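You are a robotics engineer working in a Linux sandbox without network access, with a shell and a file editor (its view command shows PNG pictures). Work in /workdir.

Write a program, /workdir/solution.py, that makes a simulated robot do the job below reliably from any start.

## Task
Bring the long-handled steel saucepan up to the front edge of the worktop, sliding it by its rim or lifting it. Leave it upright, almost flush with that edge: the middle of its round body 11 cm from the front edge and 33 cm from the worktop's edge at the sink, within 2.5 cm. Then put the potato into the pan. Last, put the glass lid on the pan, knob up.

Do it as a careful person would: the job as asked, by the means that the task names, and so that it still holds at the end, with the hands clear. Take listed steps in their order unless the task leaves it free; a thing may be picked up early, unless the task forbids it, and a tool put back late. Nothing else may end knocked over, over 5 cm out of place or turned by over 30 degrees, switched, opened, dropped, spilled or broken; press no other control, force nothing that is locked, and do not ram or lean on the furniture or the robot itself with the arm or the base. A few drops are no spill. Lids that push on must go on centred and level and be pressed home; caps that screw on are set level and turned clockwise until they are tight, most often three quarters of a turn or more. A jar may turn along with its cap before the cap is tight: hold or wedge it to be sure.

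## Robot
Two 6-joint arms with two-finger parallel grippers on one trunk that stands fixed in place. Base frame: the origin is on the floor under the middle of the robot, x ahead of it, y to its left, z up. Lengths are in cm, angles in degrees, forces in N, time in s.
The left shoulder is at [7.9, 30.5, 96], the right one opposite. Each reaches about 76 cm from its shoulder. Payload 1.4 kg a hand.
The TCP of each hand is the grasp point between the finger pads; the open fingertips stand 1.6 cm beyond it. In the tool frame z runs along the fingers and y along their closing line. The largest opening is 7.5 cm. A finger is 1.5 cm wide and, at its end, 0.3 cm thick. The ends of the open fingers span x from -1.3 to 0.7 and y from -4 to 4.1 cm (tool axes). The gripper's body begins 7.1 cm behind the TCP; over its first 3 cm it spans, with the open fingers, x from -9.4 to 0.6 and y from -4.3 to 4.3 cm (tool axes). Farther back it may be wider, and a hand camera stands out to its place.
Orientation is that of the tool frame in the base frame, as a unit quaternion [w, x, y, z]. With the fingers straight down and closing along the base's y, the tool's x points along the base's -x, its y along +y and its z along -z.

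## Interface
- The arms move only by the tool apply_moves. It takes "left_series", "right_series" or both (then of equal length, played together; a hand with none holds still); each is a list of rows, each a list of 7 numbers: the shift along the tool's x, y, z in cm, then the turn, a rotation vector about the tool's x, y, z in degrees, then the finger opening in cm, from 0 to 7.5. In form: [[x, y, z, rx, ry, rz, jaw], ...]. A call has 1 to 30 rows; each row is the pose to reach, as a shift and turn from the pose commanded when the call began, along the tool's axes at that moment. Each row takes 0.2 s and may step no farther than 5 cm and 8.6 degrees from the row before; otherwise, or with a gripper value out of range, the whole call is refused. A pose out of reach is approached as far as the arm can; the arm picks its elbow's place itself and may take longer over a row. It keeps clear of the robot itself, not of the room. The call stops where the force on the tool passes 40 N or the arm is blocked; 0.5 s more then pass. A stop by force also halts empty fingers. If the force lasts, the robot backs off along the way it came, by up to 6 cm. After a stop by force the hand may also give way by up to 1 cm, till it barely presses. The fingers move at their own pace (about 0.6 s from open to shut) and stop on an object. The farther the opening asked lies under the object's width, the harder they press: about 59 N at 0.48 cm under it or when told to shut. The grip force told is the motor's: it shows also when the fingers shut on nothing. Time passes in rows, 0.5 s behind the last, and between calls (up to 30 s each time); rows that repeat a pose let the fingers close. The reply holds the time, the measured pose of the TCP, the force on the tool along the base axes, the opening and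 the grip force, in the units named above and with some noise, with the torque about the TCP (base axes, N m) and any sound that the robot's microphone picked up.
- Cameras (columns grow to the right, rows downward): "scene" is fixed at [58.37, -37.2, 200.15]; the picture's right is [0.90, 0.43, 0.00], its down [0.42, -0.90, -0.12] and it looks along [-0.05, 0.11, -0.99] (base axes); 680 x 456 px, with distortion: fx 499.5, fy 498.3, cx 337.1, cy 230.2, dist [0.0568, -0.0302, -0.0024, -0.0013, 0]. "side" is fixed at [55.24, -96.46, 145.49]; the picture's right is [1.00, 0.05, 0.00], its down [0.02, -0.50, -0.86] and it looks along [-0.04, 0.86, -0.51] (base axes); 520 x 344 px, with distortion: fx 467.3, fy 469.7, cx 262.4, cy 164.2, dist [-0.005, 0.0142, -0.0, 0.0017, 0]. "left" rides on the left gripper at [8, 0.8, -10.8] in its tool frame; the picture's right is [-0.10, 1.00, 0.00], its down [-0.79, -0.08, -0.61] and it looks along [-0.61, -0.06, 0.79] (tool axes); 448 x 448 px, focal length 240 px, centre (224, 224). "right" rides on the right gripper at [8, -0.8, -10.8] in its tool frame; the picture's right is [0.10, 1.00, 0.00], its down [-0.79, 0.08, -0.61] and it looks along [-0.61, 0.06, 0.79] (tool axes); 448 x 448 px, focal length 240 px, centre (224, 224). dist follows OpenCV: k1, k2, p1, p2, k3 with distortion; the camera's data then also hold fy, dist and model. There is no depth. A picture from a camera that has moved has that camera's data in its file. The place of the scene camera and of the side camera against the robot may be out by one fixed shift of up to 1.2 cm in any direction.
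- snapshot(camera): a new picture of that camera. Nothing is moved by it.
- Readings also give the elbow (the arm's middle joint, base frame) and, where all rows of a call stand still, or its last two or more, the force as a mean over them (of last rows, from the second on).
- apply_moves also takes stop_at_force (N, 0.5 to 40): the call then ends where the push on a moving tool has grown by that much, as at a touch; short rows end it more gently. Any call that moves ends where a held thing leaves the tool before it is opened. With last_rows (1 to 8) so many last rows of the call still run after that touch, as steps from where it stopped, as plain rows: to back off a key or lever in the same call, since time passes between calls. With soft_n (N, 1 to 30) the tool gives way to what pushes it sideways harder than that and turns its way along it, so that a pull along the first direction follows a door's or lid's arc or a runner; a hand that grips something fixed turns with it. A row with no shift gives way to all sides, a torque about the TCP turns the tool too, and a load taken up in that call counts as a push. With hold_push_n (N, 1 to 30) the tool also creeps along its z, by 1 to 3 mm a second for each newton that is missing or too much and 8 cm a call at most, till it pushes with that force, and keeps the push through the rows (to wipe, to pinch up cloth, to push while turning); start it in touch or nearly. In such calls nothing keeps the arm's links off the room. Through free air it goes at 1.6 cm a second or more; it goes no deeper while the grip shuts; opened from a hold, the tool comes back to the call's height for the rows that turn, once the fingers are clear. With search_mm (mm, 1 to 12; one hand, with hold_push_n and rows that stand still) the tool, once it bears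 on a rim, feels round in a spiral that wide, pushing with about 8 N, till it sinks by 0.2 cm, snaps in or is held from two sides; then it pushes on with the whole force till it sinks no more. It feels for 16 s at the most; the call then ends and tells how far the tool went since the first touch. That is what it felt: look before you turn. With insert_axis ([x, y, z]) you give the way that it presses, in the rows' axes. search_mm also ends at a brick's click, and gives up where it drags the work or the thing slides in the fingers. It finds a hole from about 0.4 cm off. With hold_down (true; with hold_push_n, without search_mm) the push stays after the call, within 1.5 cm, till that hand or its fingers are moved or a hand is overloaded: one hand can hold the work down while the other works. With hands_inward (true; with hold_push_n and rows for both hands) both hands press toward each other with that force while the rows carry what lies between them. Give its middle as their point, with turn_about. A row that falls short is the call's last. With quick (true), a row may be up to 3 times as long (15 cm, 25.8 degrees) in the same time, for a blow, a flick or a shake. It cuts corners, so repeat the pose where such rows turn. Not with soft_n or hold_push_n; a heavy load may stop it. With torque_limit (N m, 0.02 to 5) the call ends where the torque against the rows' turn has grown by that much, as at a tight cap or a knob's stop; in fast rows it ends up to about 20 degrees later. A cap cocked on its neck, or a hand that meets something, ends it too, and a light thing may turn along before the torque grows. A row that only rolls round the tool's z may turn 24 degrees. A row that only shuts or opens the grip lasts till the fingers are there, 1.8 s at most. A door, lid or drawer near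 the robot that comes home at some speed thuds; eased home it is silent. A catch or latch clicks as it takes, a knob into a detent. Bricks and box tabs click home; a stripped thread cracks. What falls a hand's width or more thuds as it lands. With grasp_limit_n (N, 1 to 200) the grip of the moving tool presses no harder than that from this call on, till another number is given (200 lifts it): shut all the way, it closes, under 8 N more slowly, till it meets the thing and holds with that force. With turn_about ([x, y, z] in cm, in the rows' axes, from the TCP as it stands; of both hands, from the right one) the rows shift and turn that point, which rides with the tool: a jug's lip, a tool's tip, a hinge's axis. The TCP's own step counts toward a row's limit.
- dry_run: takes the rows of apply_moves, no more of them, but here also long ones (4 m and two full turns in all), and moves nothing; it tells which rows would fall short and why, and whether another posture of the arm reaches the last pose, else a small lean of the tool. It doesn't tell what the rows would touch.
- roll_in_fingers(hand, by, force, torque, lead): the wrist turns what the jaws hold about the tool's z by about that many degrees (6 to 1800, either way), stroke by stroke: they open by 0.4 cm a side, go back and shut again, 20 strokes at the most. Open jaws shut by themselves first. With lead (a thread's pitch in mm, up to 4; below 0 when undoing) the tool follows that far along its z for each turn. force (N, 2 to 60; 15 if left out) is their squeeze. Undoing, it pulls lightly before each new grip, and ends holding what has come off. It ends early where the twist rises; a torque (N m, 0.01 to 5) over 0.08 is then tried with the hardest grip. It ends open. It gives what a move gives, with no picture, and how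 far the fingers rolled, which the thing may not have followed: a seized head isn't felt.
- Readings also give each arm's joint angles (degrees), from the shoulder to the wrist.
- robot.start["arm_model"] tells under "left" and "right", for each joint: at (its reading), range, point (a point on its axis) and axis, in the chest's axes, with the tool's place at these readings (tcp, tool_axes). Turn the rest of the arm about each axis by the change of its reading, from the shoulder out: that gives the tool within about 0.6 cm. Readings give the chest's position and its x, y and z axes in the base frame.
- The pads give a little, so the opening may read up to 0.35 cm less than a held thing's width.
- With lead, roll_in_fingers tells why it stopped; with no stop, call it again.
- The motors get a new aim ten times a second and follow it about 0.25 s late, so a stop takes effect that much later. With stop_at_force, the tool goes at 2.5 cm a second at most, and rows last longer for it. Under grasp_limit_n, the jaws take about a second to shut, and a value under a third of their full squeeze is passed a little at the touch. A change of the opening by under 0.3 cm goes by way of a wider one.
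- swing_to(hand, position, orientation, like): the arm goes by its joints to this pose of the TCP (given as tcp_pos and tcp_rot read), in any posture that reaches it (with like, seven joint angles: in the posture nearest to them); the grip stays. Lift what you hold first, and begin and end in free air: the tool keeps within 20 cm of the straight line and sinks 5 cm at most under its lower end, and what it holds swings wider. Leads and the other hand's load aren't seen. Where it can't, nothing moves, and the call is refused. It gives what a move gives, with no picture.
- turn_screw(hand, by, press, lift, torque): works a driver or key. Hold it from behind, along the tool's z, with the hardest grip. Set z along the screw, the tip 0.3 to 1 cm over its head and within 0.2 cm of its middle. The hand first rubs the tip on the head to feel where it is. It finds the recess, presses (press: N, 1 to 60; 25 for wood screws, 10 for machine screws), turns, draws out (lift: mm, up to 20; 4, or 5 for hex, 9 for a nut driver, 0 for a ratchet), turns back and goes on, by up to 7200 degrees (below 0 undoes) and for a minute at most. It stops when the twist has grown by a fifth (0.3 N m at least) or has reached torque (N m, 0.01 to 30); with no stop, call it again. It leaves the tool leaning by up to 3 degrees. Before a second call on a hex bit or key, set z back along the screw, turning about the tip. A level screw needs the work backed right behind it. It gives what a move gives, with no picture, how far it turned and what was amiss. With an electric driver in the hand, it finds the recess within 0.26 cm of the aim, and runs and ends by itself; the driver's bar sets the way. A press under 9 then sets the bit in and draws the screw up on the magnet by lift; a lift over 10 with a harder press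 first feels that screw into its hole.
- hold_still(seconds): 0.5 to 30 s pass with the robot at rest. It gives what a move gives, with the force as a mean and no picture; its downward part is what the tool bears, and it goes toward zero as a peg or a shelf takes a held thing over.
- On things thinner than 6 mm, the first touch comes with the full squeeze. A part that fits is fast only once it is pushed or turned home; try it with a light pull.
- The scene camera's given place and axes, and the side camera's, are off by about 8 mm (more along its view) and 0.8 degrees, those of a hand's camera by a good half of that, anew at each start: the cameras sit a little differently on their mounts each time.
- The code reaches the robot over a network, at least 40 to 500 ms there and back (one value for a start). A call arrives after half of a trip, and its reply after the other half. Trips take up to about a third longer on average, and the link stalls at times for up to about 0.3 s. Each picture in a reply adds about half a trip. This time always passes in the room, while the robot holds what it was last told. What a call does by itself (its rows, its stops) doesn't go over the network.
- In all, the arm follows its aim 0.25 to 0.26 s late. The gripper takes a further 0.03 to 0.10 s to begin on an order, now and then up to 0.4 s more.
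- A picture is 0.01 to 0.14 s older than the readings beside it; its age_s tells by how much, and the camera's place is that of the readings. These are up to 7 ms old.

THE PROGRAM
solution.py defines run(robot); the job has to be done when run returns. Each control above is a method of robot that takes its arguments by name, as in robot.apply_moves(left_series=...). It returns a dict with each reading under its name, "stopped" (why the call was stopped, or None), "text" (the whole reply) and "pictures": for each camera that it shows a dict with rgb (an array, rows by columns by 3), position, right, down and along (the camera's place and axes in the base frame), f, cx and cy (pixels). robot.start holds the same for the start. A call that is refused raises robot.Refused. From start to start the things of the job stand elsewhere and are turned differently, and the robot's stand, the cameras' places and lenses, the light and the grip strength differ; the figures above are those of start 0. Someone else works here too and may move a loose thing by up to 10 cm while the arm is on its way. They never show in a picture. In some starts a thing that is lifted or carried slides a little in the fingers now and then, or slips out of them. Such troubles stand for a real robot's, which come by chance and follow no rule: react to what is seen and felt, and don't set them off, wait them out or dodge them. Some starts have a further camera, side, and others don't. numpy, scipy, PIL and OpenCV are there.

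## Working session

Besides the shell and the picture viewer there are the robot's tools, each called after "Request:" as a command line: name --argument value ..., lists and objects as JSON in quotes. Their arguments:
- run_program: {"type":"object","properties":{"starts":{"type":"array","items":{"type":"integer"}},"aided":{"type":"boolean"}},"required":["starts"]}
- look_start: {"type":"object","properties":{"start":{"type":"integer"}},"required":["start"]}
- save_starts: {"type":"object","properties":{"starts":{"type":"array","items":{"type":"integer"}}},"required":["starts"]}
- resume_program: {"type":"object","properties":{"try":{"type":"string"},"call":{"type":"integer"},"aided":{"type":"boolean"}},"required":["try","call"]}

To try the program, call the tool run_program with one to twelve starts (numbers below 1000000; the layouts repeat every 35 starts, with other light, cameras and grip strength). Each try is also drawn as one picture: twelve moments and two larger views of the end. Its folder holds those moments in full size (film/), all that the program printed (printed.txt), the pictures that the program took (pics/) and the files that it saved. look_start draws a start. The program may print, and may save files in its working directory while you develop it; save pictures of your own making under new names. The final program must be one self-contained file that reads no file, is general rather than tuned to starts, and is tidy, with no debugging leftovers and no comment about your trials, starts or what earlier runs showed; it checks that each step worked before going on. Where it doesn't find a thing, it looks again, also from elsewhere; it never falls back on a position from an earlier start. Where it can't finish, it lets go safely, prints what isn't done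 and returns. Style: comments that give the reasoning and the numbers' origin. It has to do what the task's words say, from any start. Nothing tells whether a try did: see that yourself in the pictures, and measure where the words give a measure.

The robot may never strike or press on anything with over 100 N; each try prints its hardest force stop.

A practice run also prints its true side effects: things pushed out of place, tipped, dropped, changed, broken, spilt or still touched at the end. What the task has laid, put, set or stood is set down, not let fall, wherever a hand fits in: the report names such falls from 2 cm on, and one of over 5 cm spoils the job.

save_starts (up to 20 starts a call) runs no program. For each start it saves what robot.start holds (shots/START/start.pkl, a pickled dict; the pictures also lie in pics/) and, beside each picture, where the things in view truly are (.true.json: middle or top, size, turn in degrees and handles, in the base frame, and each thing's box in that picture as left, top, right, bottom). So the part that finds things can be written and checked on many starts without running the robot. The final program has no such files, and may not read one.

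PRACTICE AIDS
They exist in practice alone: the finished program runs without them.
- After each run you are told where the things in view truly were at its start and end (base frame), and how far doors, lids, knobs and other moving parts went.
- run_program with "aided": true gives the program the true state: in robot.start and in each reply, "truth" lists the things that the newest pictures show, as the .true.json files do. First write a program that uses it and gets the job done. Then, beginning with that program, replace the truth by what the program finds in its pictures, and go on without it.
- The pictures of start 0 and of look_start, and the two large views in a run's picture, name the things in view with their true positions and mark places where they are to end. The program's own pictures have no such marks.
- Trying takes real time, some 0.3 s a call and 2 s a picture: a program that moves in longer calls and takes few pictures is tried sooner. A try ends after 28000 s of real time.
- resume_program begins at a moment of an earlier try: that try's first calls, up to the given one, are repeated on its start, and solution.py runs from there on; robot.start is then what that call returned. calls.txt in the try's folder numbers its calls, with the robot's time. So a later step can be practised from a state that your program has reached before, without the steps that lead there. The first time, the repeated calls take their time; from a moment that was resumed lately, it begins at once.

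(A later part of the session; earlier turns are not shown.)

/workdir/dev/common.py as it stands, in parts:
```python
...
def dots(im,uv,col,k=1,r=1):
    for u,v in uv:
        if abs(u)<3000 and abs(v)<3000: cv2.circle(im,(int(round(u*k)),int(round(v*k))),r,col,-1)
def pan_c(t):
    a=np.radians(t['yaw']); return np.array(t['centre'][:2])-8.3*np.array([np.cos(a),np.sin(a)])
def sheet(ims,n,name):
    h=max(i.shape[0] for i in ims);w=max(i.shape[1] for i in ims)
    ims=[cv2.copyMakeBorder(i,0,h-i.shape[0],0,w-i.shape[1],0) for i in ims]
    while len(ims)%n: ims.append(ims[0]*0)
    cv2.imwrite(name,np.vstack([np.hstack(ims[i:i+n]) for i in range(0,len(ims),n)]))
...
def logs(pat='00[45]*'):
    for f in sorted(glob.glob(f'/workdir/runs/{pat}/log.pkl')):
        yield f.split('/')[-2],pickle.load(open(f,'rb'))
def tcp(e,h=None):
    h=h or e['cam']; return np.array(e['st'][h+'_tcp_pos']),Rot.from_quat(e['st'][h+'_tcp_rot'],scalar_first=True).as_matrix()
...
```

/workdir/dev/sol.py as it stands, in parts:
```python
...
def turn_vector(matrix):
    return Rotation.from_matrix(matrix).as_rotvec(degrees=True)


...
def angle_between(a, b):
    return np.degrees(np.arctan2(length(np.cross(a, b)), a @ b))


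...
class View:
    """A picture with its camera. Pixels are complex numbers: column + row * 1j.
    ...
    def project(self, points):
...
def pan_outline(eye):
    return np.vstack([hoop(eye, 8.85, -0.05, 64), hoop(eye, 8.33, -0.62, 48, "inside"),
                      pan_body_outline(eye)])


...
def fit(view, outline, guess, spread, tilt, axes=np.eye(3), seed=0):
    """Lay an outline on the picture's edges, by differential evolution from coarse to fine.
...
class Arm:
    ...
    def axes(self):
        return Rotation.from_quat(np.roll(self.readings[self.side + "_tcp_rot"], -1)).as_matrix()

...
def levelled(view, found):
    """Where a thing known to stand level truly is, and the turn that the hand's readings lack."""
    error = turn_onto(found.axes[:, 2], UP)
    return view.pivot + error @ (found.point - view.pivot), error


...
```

```bash
cd /workdir; for s in 0 11 23 31 18 10 7; do echo "== $s"; grep -E "SURVEY|STEP|SETBACK|slide plan|track|SEATED|scene| rel " runs/007_start$s/notes.txt | cut -c1-170 | head -70; done | cut -c1-150 | head -230
```

```text
== 0
#7 scene t 11.00 pan [ 72.  -25.8  94.9] y-90 t0 pot [ 45.2 -45.6  92.6] y-173 t0 lid [50.   3.  92.9] y-90 t0
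SURVEY [ 44.73 -20.59  90.  ] [ 72.59 -26.03  99.4 ] -92 [ 45.13 -45.73  92.65] 1.87 [50.72  3.23 90.  ] scores 0.43 0.48 pan off [27.86 -5.45  9.4 ]
STEP slide_pan
  slide plan right [ 68.38 -18.4   98.  ] heading 33.55 tilt 60.00 swing 47
#14 scene t 22.40 pan [ 72.  -25.8  94.9] y-90 t0 pot [ 45.2 -45.6  92.6] y-173 t0 lid [50.   3.  92.9] y-90 t0
  track [27.94 -5.5   9.4 ] 0.33
#21 scene t 38.50 pan [ 44.43 -19.94  94.9 ] y-43 t0 pot [ 45.2 -45.6  92.6] y-173 t0 lid [50.   3.  92.9] y-90 t0
  track [-0.86  3.13  0.  ] 0.29
#26 scene t 46.80 pan [ 44.46 -20.8   94.9 ] y-32 t0 pot [ 45.2 -45.6  92.6] y-173 t0 lid [50.   3.  92.9] y-90 t0
  track [-0.26 -0.2   0.  ] 0.29
#30 scene t 54.80 pan [ 44.46 -20.8   94.9 ] y-32 t0 pot [ 45.2 -45.6  92.6] y-173 t0 lid [50.   3.  92.9] y-90 t0
SURVEY [ 44.73 -20.59  90.  ] [ 44.79 -20.67  99.4 ] -32 [ 45.13 -45.73  92.65] 1.87 [50.72  3.23 90.  ] scores 0.45 0.48 pan off [ 0.06 -0.09  9.4 ]
STEP put_potato
#62 scene t 98.00 pan [ 44.74 -20.68  94.9 ] y-33 t0 pot [ 44.9 -20.8  93.1] y-161 t0 lid [50.   3.  92.9] y-90 t0
SURVEY [ 44.73 -20.59  90.  ] [ 44.95 -20.6   99.4 ] -32 [ 45.14 -20.76  92.65] 10.87 [50.69  3.29 90.  ] scores 0.45 0.49 pan off [ 0.21 -0.01  9.4 ]
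STEP put_lid
  rel [-6.43 -1.47  5.45] level [-0.89  0.19  0.04] seat [ 44.88 -20.98 103.74]
SEATED True ((0.10962352875673244), ([-0.08,  0.01, -0.88]))
#96 scene t 144.30 pan [ 44.74 -20.68  94.9 ] y-33 t0 pot [ 44.9 -20.8  93.1] y-161 t0 lid [ 44.7 -20.7 101.5] y-117 t0
== 11
#7 scene t 12.10 pan [ 68.3 -11.2  94.9] y-90 t0 pot [ 49.1 -28.7  92.6] y-78 t0 lid [52.9 23.4 92.9] y-177 t0
SURVEY [48.22 -4.59 90.  ] [ 67.37 -10.3   99.4 ] -91 [ 48.15 -27.99  92.65] -84.00 [51.69 24.64 90.  ] scores 0.44 0.51 pan off [19.15 -5.71  9.4 ]
STEP slide_pan
  slide plan right [62.52 -4.06 98.  ] heading 47.51 tilt 60.00 swing 46
#17 scene t 28.20 pan [ 68.3 -11.2  94.9] y-90 t0 pot [ 49.1 -28.7  92.6] y-78 t0 lid [52.9 23.4 92.9] y-177 t0
  track [19.15 -5.71  9.4 ] 0.31
#24 scene t 44.00 pan [49.13 -4.55 94.9 ] y-42 t0 pot [ 49.1 -28.7  92.6] y-78 t0 lid [52.9 23.4 92.9] y-177 t0
  track [-0.07  0.89  0.  ] 0.33
#29 scene t 52.50 pan [48.46 -4.   94.9 ] y-32 t0 pot [ 49.1 -28.7  92.6] y-78 t0 lid [52.9 23.4 92.9] y-177 t0
  track [-1.13  1.54  0.  ] 0.32
#34 scene t 61.40 pan [48.14 -4.68 94.9 ] y-29 t0 pot [ 49.1 -28.7  92.6] y-78 t0 lid [52.9 23.4 92.9] y-177 t0
  track [-1.5   0.84  0.  ] 0.36
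#38 scene t 70.50 pan [48.14 -4.68 94.9 ] y-29 t0 pot [ 49.1 -28.7  92.6] y-78 t0 lid [52.9 23.4 92.9] y-177 t0
SURVEY [48.22 -4.59 90.  ] [46.91 -3.82 99.4 ] -28 [ 48.16 -27.96  92.65] -84.65 [51.69 24.64 90.  ] scores 0.54 0.51 pan off [-1.31  0.77  9.4 ]
STEP slide_pan
  slide plan right [40.29 -0.62 98.  ] heading 71.64 tilt 25.00 swing -2
#46 scene t 86.20 pan [48.14 -4.68 94.9 ] y-29 t0 pot [ 49.1 -28.7  92.6] y-78 t0 lid [52.9 23.4 92.9] y-177 t0
  track [-1.18  0.74  9.4 ] 0.41
#53 scene t 99.20 pan [48.54 -4.46 94.9 ] y-26 t0 pot [ 49.1 -28.7  92.6] y-78 t0 lid [52.9 23.4 92.9] y-177 t0
  track [-0.93  1.27  0.  ] 0.33
#58 scene t 107.80 pan [50.21 -5.24 94.9 ] y-18 t0 pot [ 49.1 -28.7  92.6] y-78 t0 lid [52.9 23.4 92.9] y-177 t0
  track [0.79 0.43 0.  ] 0.30
#63 scene t 116.70 pan [50.66 -5.57 94.9 ] y-17 t0 pot [ 49.1 -28.7  92.6] y-78 t0 lid [52.9 23.4 92.9] y-177 t0
  track [1.2  0.17 0.  ] 0.33
#67 scene t 125.00 pan [50.66 -5.57 94.9 ] y-17 t0 pot [ 49.1 -28.7  92.6] y-78 t0 lid [52.9 23.4 92.9] y-177 t0
SURVEY [48.22 -4.59 90.  ] [49.5  -4.63 99.4 ] -17 [ 48.15 -27.98  92.65] -84.14 [51.68 24.65 90.  ] scores 0.51 0.51 pan off [ 1.28 -0.04  9.4 ]
STEP slide_pan
  slide plan right [43.67  0.12 98.  ] heading 59.42 tilt 30.00 swing 2
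#74 scene t 139.00 pan [50.66 -5.57 94.9 ] y-17 t0 pot [ 49.1 -28.7  92.6] y-78 t0 lid [52.9 23.4 92.9] y-177 t0
  track [ 1.35 -0.12  9.4 ] 0.44
#81 scene t 151.50 pan [49.95 -5.32 94.9 ] y-11 t0 pot [ 49.1 -28.7  92.6] y-78 t0 lid [52.9 23.4 92.9] y-177 t0
  track [0.59 0.36 0.  ] 0.38
#86 scene t 160.20 pan [49.06 -4.89 94.9 ] y-7 t0 pot [ 49.1 -28.7  92.6] y-78 t0 lid [52.9 23.4 92.9] y-177 t0
  track [-0.58  0.89  0.  ] 0.35
#91 scene t 168.60 pan [48.5 -4.8 94.9] y-9 t0 pot [ 49.1 -28.7  92.6] y-78 t0 lid [52.9 23.4 92.9] y-177 t0
  track [-0.99  1.05  0.  ] 0.32
#95 scene t 176.90 pan [48.5 -4.8 94.9] y-9 t0 pot [ 49.1 -28.7  92.6] y-78 t0 lid [52.9 23.4 92.9] y-177 t0
SURVEY [48.22 -4.59 90.  ] [47.24 -3.87 99.4 ] -9 [ 48.15 -27.98  92.65] -84.27 [51.68 24.65 90.  ] scores 0.54 0.50 pan off [-0.98  0.72  9.4 ]
STEP slide_pan
  slide plan right [ 49.33 -12.51  98.  ] heading 1.49 tilt 25.00 swing -6
#102 scene t 191.90 pan [48.5 -4.8 94.9] y-9 t0 pot [ 49.1 -28.7  92.6] y-78 t0 lid [52.9 23.4 92.9] y-177 t0
  track [-0.94  0.68  9.4 ] 0.31
#109 scene t 204.50 pan [48.92 -4.21 94.9 ] y-16 t0 pot [ 49.1 -28.7  92.6] y-78 t0 lid [52.9 23.4 92.9] y-177 t0
  track [-0.96  2.27  0.  ] 0.29
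#114 scene t 213.40 pan [51.14 -6.66 94.9 ] y-26 t0 pot [ 49.1 -28.7  92.6] y-78 t0 lid [52.9 23.4 92.9] y-177 t0
  track [ 1.76 -0.71  0.  ] 0.34
#119 scene t 222.30 pan [51.54 -7.75 94.9 ] y-41 t0 pot [ 49.1 -28.7  92.6] y-78 t0 lid [52.9 23.4 92.9] y-177 t0
  track [ 2.48 -2.29  0.  ] 0.33
#123 scene t 230.20 pan [51.54 -7.75 94.9 ] y-41 t0 pot [ 49.1 -28.7  92.6] y-78 t0 lid [52.9 23.4 92.9] y-177 t0
SURVEY [48.22 -4.59 90.  ] [50.46 -6.81 99.4 ] -40 [ 48.15 -27.98  92.65] -83.98 [51.68 24.65 90.  ] scores 0.50 0.50 pan off [ 2.24 -2.22  9.4 ]
STEP slide_pan
  slide plan right [44.84 -1.69 98.  ] heading 56.83 tilt 30.00 swing -5
#130 scene t 243.70 pan [51.54 -7.75 94.9 ] y-41 t0 pot [ 49.1 -28.7  92.6] y-78 t0 lid [52.9 23.4 92.9] y-177 t0
  track [ 2.36 -2.28  9.4 ] 0.38
#137 scene t 256.30 pan [49.54 -5.35 94.9 ] y-41 t0 pot [ 49.1 -28.7  92.6] y-78 t0 lid [52.9 23.4 92.9] y-177 t0
  track [0.04 0.3  0.  ] 0.38
#141 scene t 265.20 pan [49.54 -5.35 94.9 ] y-41 t0 pot [ 49.1 -28.7  92.6] y-78 t0 lid [52.9 23.4 92.9] y-177 t0
SURVEY [48.22 -4.59 90.  ] [48.42 -4.43 99.4 ] -40 [ 48.16 -27.98  92.65] -84.04 [51.69 24.64 90.  ] scores 0.53 0.51 pan off [0.2  0.15 9.4 ]
STEP put_potato
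#173 scene t 324.70 pan [49.54 -5.35 94.9 ] y-41 t0 pot [49.6 -5.4 93.1] y31 t0 lid [52.9 23.4 92.9] y-177 t0
SURVEY [48.22 -4.59 90.  ] [48.42 -4.43 99.4 ] -40 [48.64 -4.32 92.65] 25.55 [51.68 24.65 90.  ] scores 0.54 0.51 pan off [0.2  0.16 9.4 ]
STEP put_lid
  rel [-4.49  4.23  4.14] level [ 1.63  1.78 -0.04] seat [ 49.35  -6.49 105.16]
  rel [-4.66  3.61  5.42] level [-1.95 -0.96  0.01] seat [ 49.2   -6.31 105.2 ]
  rel [-4.87  3.44  5.29] level [0.15 0.06 0.  ] seat [ 49.35  -6.08 105.4 ]
SEATED True ((0.30463208890831805), ([-0.17, -0.32, -0.85]))
#210 scene t 382.50 pan [49.54 -5.35 94.9 ] y-41 t0 pot [49.6 -5.4 93.1] y31 t0 lid [ 49.6  -5.5 101.6] y152 t0
== 23
#5 scene t 7.30 pan [ 68.7 -26.   94.9] y-90 t0 pot [ 38.7 -46.9  92.6] y-125 t0 lid [49.   5.4 92.9] y-3 t0
SURVEY [ 46.05 -20.61  90.  ] [ 70.73 -26.76  99.4 ] -92 [ 40.05 -47.19  92.65] 50.51 [51.41  5.12 90.  ] scores 0.47 0.52 pan off [24.68 -6.15  9.4 ]
STEP slide_pan
  slide plan right [ 64.84 -18.43  98.  ] heading 33.72 tilt 55.00 swing 32
#15 scene t 20.20 pan [ 68.7 -26.   94.9] y-90 t0 pot [ 38.7 -46.9  92.6] y-125 t0 lid [49.   5.4 92.9] y-3 t0
  track [24.67 -6.18  9.4 ] 0.12
#22 scene t 34.20 pan [ 44.18 -19.64  94.9 ] y-57 t0 pot [ 38.7 -46.9  92.6] y-125 t0 lid [49.   5.4 92.9] y-3 t0
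  track [0.11 0.45 0.  ] 0.23
#25 scene t 40.30 pan [ 44.18 -19.64  94.9 ] y-57 t0 pot [ 38.7 -46.9  92.6] y-125 t0 lid [49.   5.4 92.9] y-3 t0
SURVEY [ 46.05 -20.61  90.  ] [ 46.17 -20.06  99.4 ] -58 [ 40.06 -47.19  92.65] 51.10 [51.41  5.12 90.  ] scores 0.43 0.52 pan off [0.12 0.55 9.4 ]
STEP put_potato
#53 scene t 80.40 pan [ 44.18 -19.64  94.9 ] y-57 t0 pot [ 43.8 -19.9  93.1] y17 t0 lid [49.   5.4 92.9] y-3 t0
SURVEY [ 46.05 -20.61  90.  ] [ 46.17 -20.06  99.4 ] -58 [ 46.03 -20.2   92.65] 9.35 [51.41  5.12 90.  ] scores 0.42 0.52 pan off [0.12 0.55 9.4 ]
STEP put_lid
  rel [-7.22 -1.22  4.17] level [-2.17  2.43 -0.01] seat [ 44.74 -19.46 104.8 ]
  rel [-5.53 -1.5   5.12] level [ 1.7  -3.06  0.01] seat [ 44.38 -19.67 104.87]
  rel [-5.85 -1.71  5.31] level [ 0.38 -0.62  0.01] seat [ 44.37 -19.64 104.94]
SEATED True ((0.10311240351868327), ([ 0.01,  0.11, -0.88]))
#94 scene t 128.60 pan [ 44.18 -19.64  94.9 ] y-57 t0 pot [ 43.8 -19.9  93.1] y17 t0 lid [ 44.3 -19.6 101.5] y-27 t0
== 31
#6 scene t 9.50 pan [62.2  0.6 94.9] y-90 t0 pot [ 35.3 -24.6  92.6] y149 t0 lid [43.4 29.5 92.9] y-179 t0
SURVEY [41.18  4.38 90.  ] [63.99  0.41 99.4 ] -90 [ 37.06 -24.66  92.65] -34.51 [45.13 29.12 90.  ] scores 0.43 0.51 pan off [22.81 -3.97  9.4 ]
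STEP slide_pan
  slide plan right [55.07  6.18 98.  ] heading 59.13 tilt 55.00 swing 30
#13 scene t 21.80 pan [62.2  0.6 94.9] y-90 t0 pot [ 35.3 -24.6  92.6] y149 t0 lid [43.4 29.5 92.9] y-179 t0
  track [22.86 -4.06  9.4 ] 0.19
#20 scene t 37.60 pan [40.08  5.66 94.9 ] y-61 t0 pot [ 35.3 -24.6  92.6] y149 t0 lid [43.4 29.5 92.9] y-179 t0
  track [3.59 1.55 0.  ] 0.20
#24 scene t 45.90 pan [39.98  5.66 94.9 ] y-61 t0 pot [ 35.3 -24.6  92.6] y149 t0 lid [43.4 29.5 92.9] y-179 t0
SURVEY [41.18  4.38 90.  ] [41.89  5.09 99.4 ] -59 [ 37.06 -24.66  92.65] -34.61 [45.1  29.06 90.  ] scores 0.43 0.50 pan off [0.71 0.71 9.4 ]
STEP put_potato
#52 scene t 88.60 pan [39.98  5.66 94.9 ] y-61 t0 pot [39.6  6.  93.1] y-134 t0 lid [43.4 29.5 92.9] y-179 t0
SURVEY [41.18  4.38 90.  ] [41.87  5.07 99.4 ] -59 [41.47  5.48 92.65] 40.50 [45.11 29.05 90.  ] scores 0.43 0.50 pan off [0.69 0.69 9.4 ]
STEP put_lid
  rel [-3.98  3.79  6.13] level [-0.79 -2.06 -0.03] seat [ 39.86   5.11 104.  ]
  rel [-4.76  3.46  5.88] level [0.3  1.18 0.01] seat [ 40.09   5.03 104.21]
SEATED True ((1.745151796868762), ([-0.09,  0.28, -0.76]))
#85 scene t 135.90 pan [39.98  5.66 94.9 ] y-61 t0 pot [39.6  6.  93.1] y-134 t0 lid [ 40.    5.6 101.5] y143 t0
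== 18
#7 scene t 10.30 pan [ 73.3 -20.5  94.9] y-90 t0 pot [ 51.9 -36.8  92.6] y-178 t0 lid [53.9  4.4 92.9] y4 t0
SURVEY [ 49.54 -14.42  90.  ] [ 73.52 -19.83  99.4 ] -91 [ 51.9  -35.92  92.65] -2.12 [54.15  5.42 90.  ] scores 0.32 0.48 pan off [23.98 -5.42  9.4 ]
STEP slide_pan
  slide plan right [ 69.1  -13.32  98.  ] heading 38.00 tilt 65.00 swing 46
#14 scene t 20.50 pan [ 73.3 -20.5  94.9] y-90 t0 pot [ 51.9 -36.8  92.6] y-178 t0 lid [53.9  4.4 92.9] y4 t0
  track [24.12 -5.3   9.4 ] 0.21
#21 scene t 34.30 pan [ 50.03 -15.33  94.9 ] y-46 t0 pot [ 51.9 -36.8  92.6] y-178 t0 lid [53.9  4.4 92.9] y4 t0
  track [0.65 0.01 0.  ] 0.38
#26 scene t 41.20 pan [ 49.14 -14.46  94.9 ] y-40 t0 pot [ 51.9 -36.8  92.6] y-178 t0 lid [53.9  4.4 92.9] y4 t0
  track [-0.3   0.92  0.  ] 0.40
#31 scene t 48.40 pan [ 48.06 -14.39  94.9 ] y-38 t0 pot [ 51.9 -36.8  92.6] y-178 t0 lid [53.9  4.4 92.9] y4 t0
  track [-1.54  0.95  0.  ] 0.37
#35 scene t 56.10 pan [ 48.06 -14.39  94.9 ] y-38 t0 pot [ 51.9 -36.8  92.6] y-178 t0 lid [53.9  4.4 92.9] y4 t0
SURVEY [ 49.54 -14.42  90.  ] [ 48.23 -13.44  99.4 ] -38 [ 51.9  -35.93  92.65] -2.09 [54.15  5.42 90.  ] scores 0.49 0.48 pan off [-1.31  0.98  9.4 ]
STEP slide_pan
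  slide plan right [42.56 -8.56 98.  ] heading 49.87 tilt 20.00 swing 8
#42 scene t 68.20 pan [ 50.75 -21.18  94.9 ] y-39 t0 pot [ 51.9 -36.8  92.6] y-178 t0 lid [53.9  4.4 92.9] y4 t0
  track [ 0.68 -4.29  9.4 ] 0.50
SETBACK the pan has been moved
#45 scene t 73.90 pan [ 50.75 -21.18  94.9 ] y-39 t0 pot [ 51.9 -36.8  92.6] y-178 t0 lid [53.9  4.4 92.9] y4 t0
SURVEY [ 49.54 -14.42  90.  ] [ 50.84 -20.43  99.4 ] -38 [ 51.9  -35.92  92.65] -1.89 [54.15  5.42 90.  ] scores 0.49 0.49 pan off [ 1.3  -6.01  9.4 ]
STEP slide_pan
  slide plan right [ 46.05 -14.46  98.  ] heading 40.82 tilt 20.00 swing 8
#52 scene t 85.60 pan [ 50.75 -21.18  94.9 ] y-39 t0 pot [ 51.9 -36.8  92.6] y-178 t0 lid [53.9  4.4 92.9] y4 t0
  track [ 1.33 -5.97  9.4 ] 0.32
#59 scene t 96.40 pan [ 50.3  -14.99  94.9 ] y-22 t0 pot [ 51.9 -36.8  92.6] y-178 t0 lid [53.9  4.4 92.9] y4 t0
  track [0.92 0.47 0.  ] 0.36
#64 scene t 103.10 pan [ 50.51 -14.03  94.9 ] y-13 t0 pot [ 51.9 -36.8  92.6] y-178 t0 lid [53.9  4.4 92.9] y4 t0
  track [1.11 1.49 0.  ] 0.34
#69 scene t 110.50 pan [ 48.42 -14.61  94.9 ] y-16 t0 pot [ 51.9 -36.8  92.6] y-178 t0 lid [53.9  4.4 92.9] y4 t0
  track [-1.23  0.84  0.  ] 0.33
#73 scene t 117.10 pan [ 48.42 -14.61  94.9 ] y-16 t0 pot [ 51.9 -36.8  92.6] y-178 t0 lid [53.9  4.4 92.9] y4 t0
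SURVEY [ 49.54 -14.42  90.  ] [ 48.56 -13.72  99.4 ] -17 [ 51.91 -35.93  92.65] -2.99 [54.1   5.45 90.  ] scores 0.49 0.48 pan off [-0.98  0.7   9.4 ]
STEP slide_pan
  slide plan right [42.8  -8.68 98.  ] heading 49.61 tilt 20.00 swing 2
#80 scene t 128.70 pan [ 48.42 -14.61  94.9 ] y-16 t0 pot [ 51.9 -36.8  92.6] y-178 t0 lid [53.9  4.4 92.9] y4 t0
  track [-0.96  0.78  9.4 ] 0.39
#87 scene t 139.80 pan [ 49.32 -14.32  94.9 ] y-4 t0 pot [ 51.9 -36.8  92.6] y-178 t0 lid [53.9  4.4 92.9] y4 t0
  track [-0.16  1.06  0.  ] 0.35
#92 scene t 147.10 pan [ 49.91 -14.87  94.9 ] y-3 t0 pot [ 51.9 -36.8  92.6] y-178 t0 lid [53.9  4.4 92.9] y4 t0
  track [0.52 0.38 0.  ] 0.33
#97 scene t 154.00 pan [ 50.11 -15.21  94.9 ] y-2 t0 pot [ 51.9 -36.8  92.6] y-178 t0 lid [53.9  4.4 92.9] y4 t0
  track [0.71 0.09 0.  ] 0.34
#101 scene t 160.60 pan [ 50.11 -15.21  94.9 ] y-2 t0 pot [ 51.9 -36.8  92.6] y-178 t0 lid [53.9  4.4 92.9] y4 t0
SURVEY [ 49.54 -14.42  90.  ] [ 50.34 -14.31  99.4 ] -2 [ 51.9  -35.92  92.65] -2.09 [54.15  5.42 90.  ] scores 0.50 0.48 pan off [0.8  0.11 9.4 ]
STEP put_potato
#128 scene t 197.00 pan [ 50.11 -15.21  94.9 ] y-2 t0 pot [ 50.6 -15.   93.1] y-156 t0 lid [53.9  4.4 92.9] y4 t0
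SURVEY [ 49.54 -14.42  90.  ] [ 50.28 -14.39  99.4 ] -2 [ 50.6  -14.21  92.65] 17.70 [54.15  5.42 90.  ] scores 0.48 0.49 pan off [0.74 0.03 9.4 ]
STEP put_lid
  rel [-6.06 -1.92  6.08] level [-0.4   0.18  0.01] seat [ 50.54 -15.55 103.02]
SEATED True ((0.25689431268181256), ([ 0.02, -0.14, -0.87]))
#165 scene t 242.00 pan [ 50.3 -15.5  94.9] y0 t0 pot [ 50.7 -15.2  93.1] y-155 t0 lid [ 50.2 -15.4 101.5] y-14 t0
== 10
#5 scene t 8.30 pan [ 66.7 -17.2  94.9] y-90 t0 pot [ 46.2 -41.8  92.6] y-70 t0 lid [45.   8.  92.9] y-90 t0
SURVEY [ 38.93 -15.06  90.  ] [ 66.59 -16.61  99.4 ] -90 [ 46.24 -41.55  92.65] -76.95 [44.52  8.76 90.  ] scores 0.35 0.49 pan off [27.65 -1.54  9.4 
STEP slide_pan
  slide plan right [63.01 -9.15 98.  ] heading 32.32 tilt 55.00 swing 60
#12 scene t 20.70 pan [ 66.7 -17.2  94.9] y-90 t0 pot [ 46.2 -41.8  92.6] y-70 t0 lid [45.   8.  92.9] y-90 t0
  track [27.74 -1.55  9.4 ] 0.25
#19 scene t 38.60 pan [ 39.72 -14.32  94.9 ] y-24 t0 pot [ 46.2 -41.8  92.6] y-70 t0 lid [45.   8.  92.9] y-90 t0
  track [0.25 1.21 0.  ] 0.37
#24 scene t 47.10 pan [ 38.55 -14.6   94.9 ] y-19 t0 pot [ 46.2 -41.8  92.6] y-70 t0 lid [45.   8.  92.9] y-90 t0
  track [-0.94  1.    0.  ] 0.38
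#29 scene t 56.70 pan [ 38.3  -15.49  94.9 ] y-22 t0 pot [ 46.2 -41.8  92.6] y-70 t0 lid [45.   8.  92.9] y-90 t0
  track [-1.25  0.11  0.  ] 0.40
#33 scene t 65.90 pan [ 38.3  -15.49  94.9 ] y-22 t0 pot [ 46.2 -41.8  92.6] y-70 t0 lid [45.   8.  92.9] y-90 t0
SURVEY [ 38.93 -15.06  90.  ] [ 37.89 -14.98  99.4 ] -22 [ 46.24 -41.56  92.65] -76.98 [44.51  8.76 90.  ] scores 0.49 0.48 pan off [-1.04  0.08  9.4 
STEP put_potato
#58 scene t 109.80 pan [ 38.36 -15.36  94.9 ] y-23 t0 pot [ 37.3 -15.5  93.1] y26 t0 lid [45.   8.  92.9] y-90 t0
SURVEY [ 38.93 -15.06  90.  ] [ 37.99 -14.96  99.4 ] -22 [ 37.06 -14.91  92.65] 20.51 [44.52  8.76 90.  ] scores 0.47 0.48 pan off [-0.95  0.1   9.4 ]
STEP put_lid
  rel [-3.47  4.33  5.38] level [-0.61  0.21  0.01] seat [ 38.81 -15.25 103.88]
SEATED True ((0.1798417865462356), ([-0.1 , -0.06, -0.87]))
#90 scene t 162.70 pan [ 38.36 -15.36  94.9 ] y-23 t0 pot [ 37.3 -15.5  93.1] y26 t0 lid [ 38.3 -15.5 101.5] y-115 t0
== 7
#7 scene t 11.30 pan [ 69.5 -16.4  94.9] y-90 t0 pot [ 54.5 -30.6  92.6] y101 t0 lid [49.3  8.4 92.9] y-91 t0
SURVEY [42.72 -5.15 90.  ] [ 67.67 -16.59  99.4 ] -90 [ 52.27 -30.29  92.65] -86.27 [47.86  8.69 90.  ] scores 0.48 0.53 pan off [ 24.96 -11.44   9.4 
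STEP <lambda>
#32 scene t 48.90 pan [ 69.5 -16.4  94.9] y-90 t0 pot [ 54.5 -30.6  92.6] y101 t0 lid [49.4 16.1 92.9] y-82 t0
SURVEY [42.72 -5.15 90.  ] [ 67.67 -16.59  99.4 ] -90 [ 52.28 -30.28  92.65] -87.01 [48.11 16.39 90.  ] scores 0.48 0.54 pan off [ 24.95 -11.44   9.4 
STEP slide_pan
  slide plan right [64.78 -9.34 98.  ] heading 42.24 tilt 60.00 swing 60
#40 scene t 61.00 pan [ 69.5 -16.4  94.9] y-90 t0 pot [ 54.5 -30.6  92.6] y101 t0 lid [49.4 16.1 92.9] y-82 t0
  track [ 25.04 -11.4    9.4 ] 0.30
#47 scene t 77.30 pan [45.14 -3.98 94.9 ] y-29 t0 pot [ 54.5 -30.6  92.6] y101 t0 lid [49.4 16.1 92.9] y-82 t0
  track [0.99 1.61 0.  ] 0.36
#52 scene t 85.60 pan [43.2  -4.49 94.9 ] y-22 t0 pot [ 54.5 -30.6  92.6] y101 t0 lid [49.4 16.1 92.9] y-82 t0
  track [-1.16  1.1   0.  ] 0.37
#57 scene t 93.90 pan [42.86 -5.56 94.9 ] y-23 t0 pot [ 54.5 -30.6  92.6] y101 t0 lid [49.4 16.1 92.9] y-82 t0
  track [-1.59 -0.21  0.  ] 0.39
#61 scene t 102.50 pan [42.86 -5.56 94.9 ] y-23 t0 pot [ 54.5 -30.6  92.6] y101 t0 lid [49.4 16.1 92.9] y-82 t0
SURVEY [42.72 -5.15 90.  ] [41.09 -5.32 99.4 ] -23 [ 52.28 -30.28  92.65] -87.16 [48.11 16.39 90.  ] scores 0.50 0.53 pan off [-1.62 -0.17  9.4 ]
STEP slide_pan
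  slide plan right [ 44.4  -14.01  98.  ] heading 3.31 tilt 20.00 swing -7
#68 scene t 116.00 pan [42.86 -5.56 94.9 ] y-23 t0 pot [ 54.5 -30.6  92.6] y101 t0 lid [49.4 16.1 92.9] y-82 t0
  track [-1.63 -0.11  9.4 ] 0.40
#75 scene t 127.00 pan [44.97 -4.8  94.9 ] y-37 t0 pot [ 54.5 -30.6  92.6] y101 t0 lid [49.4 16.1 92.9] y-82 t0
  track [0.79 0.51 0.  ] 0.41
#80 scene t 134.90 pan [46.04 -5.13 94.9 ] y-47 t0 pot [ 54.5 -30.6  92.6] y101 t0 lid [49.4 16.1 92.9] y-82 t0
  track [1.96 0.24 0.  ] 0.39
#85 scene t 143.20 pan [43.93 -6.53 94.9 ] y-44 t0 pot [ 54.5 -30.6  92.6] y101 t0 lid [49.4 16.1 92.9] y-82 t0
  track [-0.23 -1.18  0.  ] 0.42
```

```bash
cd /workdir/dev; cat p?_*.py tail.py > sol.py; cat > v1.py <<'E'
from common import *
import sol as S, time
ims=[]
for name,L in logs('007*'):
    pics=[e for e in L if 'pic' in e]
    for i,e in enumerate(pics):
        if e['cam']=='scene' or abs(e['st'][e['cam']+'_gripper_width']-5.5)>0.15: continue
        # previous hand picture = overview
        o=pics[i-1]; p,R=tcp(o); v=S.View(o['pic'],p)
        g=np.r_[pan_c(o['T']['saucepan']),S.RIM_Z]
        f=S.fit(v,S.pan_outline,g,1.2,3); rim,err=S.levelled(v,f)
        p,R=tcp(e); v=S.View(e['pic'],p); t=time.time()
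        f2=S.fit(v,S.pan_outline,rim,1.2,3); rim2,err2=S.levelled(v,f2)
        print(name,e['n'],'tilt %.0f'%S.angle_between(R[:,2],-S.UP),'%.2f %.2f'%(f.score,f2.score),rim2-rim,S.turn_vector(err),S.turn_vector(err2),'moved',pan_c(e['T']['saucepan'])-g[:2],'%.1f'%(time.time()-t))
        im=np.ascontiguousarray(e['pic']['rgb'][:,:,::-1]); M=S.pan_outline((v.eye-f2.point)@f2.axes); a=v.project(M[:,:3]@f2.axes.T+f2.point); dots(im,np.c_[a.real,a.imag],(0,0,255)); ims.append(cv2.resize(im,(320,320),interpolation=cv2.INTER_AREA))
sheet(ims,6,'/workdir/dev/v1.png')
E
python3 v1.py
```

```text
007_start0 13 tilt 60 0.59 0.33 [-0.6   0.09  0.2 ] [-2.23 -1.95  0.  ] [-2.15 -3.39  0.  ] moved [0. 0.] 0.3
007_start10 11 tilt 56 0.67 0.31 [0.31 0.44 0.37] [1.26 1.4  0.  ] [0.54 2.72 0.  ] moved [0. 0.] 0.3
007_start11 16 tilt 59 0.69 0.32 [ 1.39  0.94 -0.23] [2.22 1.92 0.  ] [1.08 4.   0.  ] moved [0. 0.] 0.3
007_start11 45 tilt 24 0.54 0.37 [ 0.33  0.12 -0.04] [1.11 1.65 0.  ] [-0.72  2.32  0.  ] moved [0. 0.] 0.3
007_start11 73 tilt 30 0.60 0.37 [ 0.58  0.44 -0.26] [1.2  1.77 0.  ] [0.89 3.   0.  ] moved [0. 0.] 0.3
007_start11 101 tilt 28 0.57 0.38 [ 0.19 -1.03 -0.26] [1.23 2.16 0.  ] [0.7  1.12 0.  ] moved [0. 0.] 0.4
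007_start11 129 tilt 30 0.62 0.40 [ 0.61 -0.12 -0.05] [1.33 1.77 0.  ] [0.08 2.6  0.  ] moved [0. 0.] 0.4
007_start18 13 tilt 64 0.74 0.13 [ 2.97  7.74 -0.24] [ 0.25 -1.19  0.  ] [ 6.49 -4.74  0.  ] moved [0. 0.] 0.3
007_start18 41 tilt 19 0.66 0.21 [ 1.89 -4.92 -0.19] [ 0.67 -1.3   0.  ] [1.06 0.13 0.  ] moved [ 1.99 -4.99] 0.4
007_start18 51 tilt 19 0.69 0.36 [-0.18 -0.12  0.24] [ 0.9  -1.25  0.  ] [ 1.28 -0.8   0.  ] moved [0. 0.] 0.4
007_start18 79 tilt 19 0.59 0.36 [-0.2   0.03  0.1 ] [ 0.75 -1.23  0.  ] [ 1.34 -0.44  0.  ] moved [0. 0.] 0.4
007_start23 14 tilt 58 0.64 0.38 [-0.28  0.32  0.11] [0.06 3.45 0.  ] [-0.65  3.14  0.  ] moved [0. 0.] 0.4
007_start27 15 tilt 48 0.61 0.35 [-0.16 -0.8  -0.5 ] [-1.47 -4.12  0.  ] [-2.33 -3.23  0.  ] moved [0. 0.] 0.4
007_start27 44 tilt 17 0.61 0.33 [-0.16 -0.33  0.41] [-2.31 -3.78  0.  ] [-2.42 -2.61  0.  ] moved [0. 0.] 0.4
007_start27 62 tilt 17 0.60 0.35 [ 0.13 -0.21 -0.1 ] [-2.22 -4.14  0.  ] [-1.45 -2.85  0.  ] moved [0. 0.] 0.4
007_start27 81 tilt 17 0.62 0.05 [ 1.21 -2.64 -0.83] [-2.1 -4.   0. ] [-3.18  2.02  0.  ] moved [-5.14  7.56] 0.4
007_start27 96 tilt 17 0.58 0.34 [ 0.24 -0.45  0.32] [-1.34 -3.91  0.  ] [-1.04 -3.44  0.  ] moved [0. 0.] 0.4
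007_start27 114 tilt 18 0.63 0.35 [-0.04 -0.15  0.3 ] [-2.34 -3.73  0.  ] [-1.96 -2.81  0.  ] moved [0. 0.] 0.4
007_start27 133 tilt 16 0.62 0.34 [ 0.34 -0.08 -0.06] [-2.26 -3.93  0.  ] [-0.9  -2.95  0.  ] moved [0. 0.] 0.4
007_start27 152 tilt 16 0.60 0.35 [ 0.2  -0.26 -0.02] [-2.12 -4.02  0.  ] [-1.17 -3.18  0.  ] moved [0. 0.] 0.4
007_start27 171 tilt 16 0.60 0.32 [-0.01 -0.2   0.32] [-2.43 -3.8   0.  ] [-2.05 -2.77  0.  ] moved [0. 0.] 0.4
007_start27 189 tilt 17 0.62 0.35 [ 0.05 -0.2   0.15] [-2.13 -3.96  0.  ] [-1.8  -3.08  0.  ] moved [0. 0.] 0.4
007_start31 12 tilt 56 0.68 0.40 [0.76 0.26 0.04] [-0.01  0.49  0.  ] [-0.04  1.83  0.  ] moved [0. 0.] 0.4
007_start7 39 tilt 58 0.64 0.29 [ 1.36  0.85 -0.42] [ 1.13 -0.93  0.  ] [0.76 0.92 0.  ] moved [0. 0.] 0.4
007_start7 67 tilt 19 0.55 0.34 [-0.21 -0.28  0.14] [ 0.92 -0.65  0.  ] [ 0.18 -1.37  0.  ] moved [0. 0.] 0.4
```

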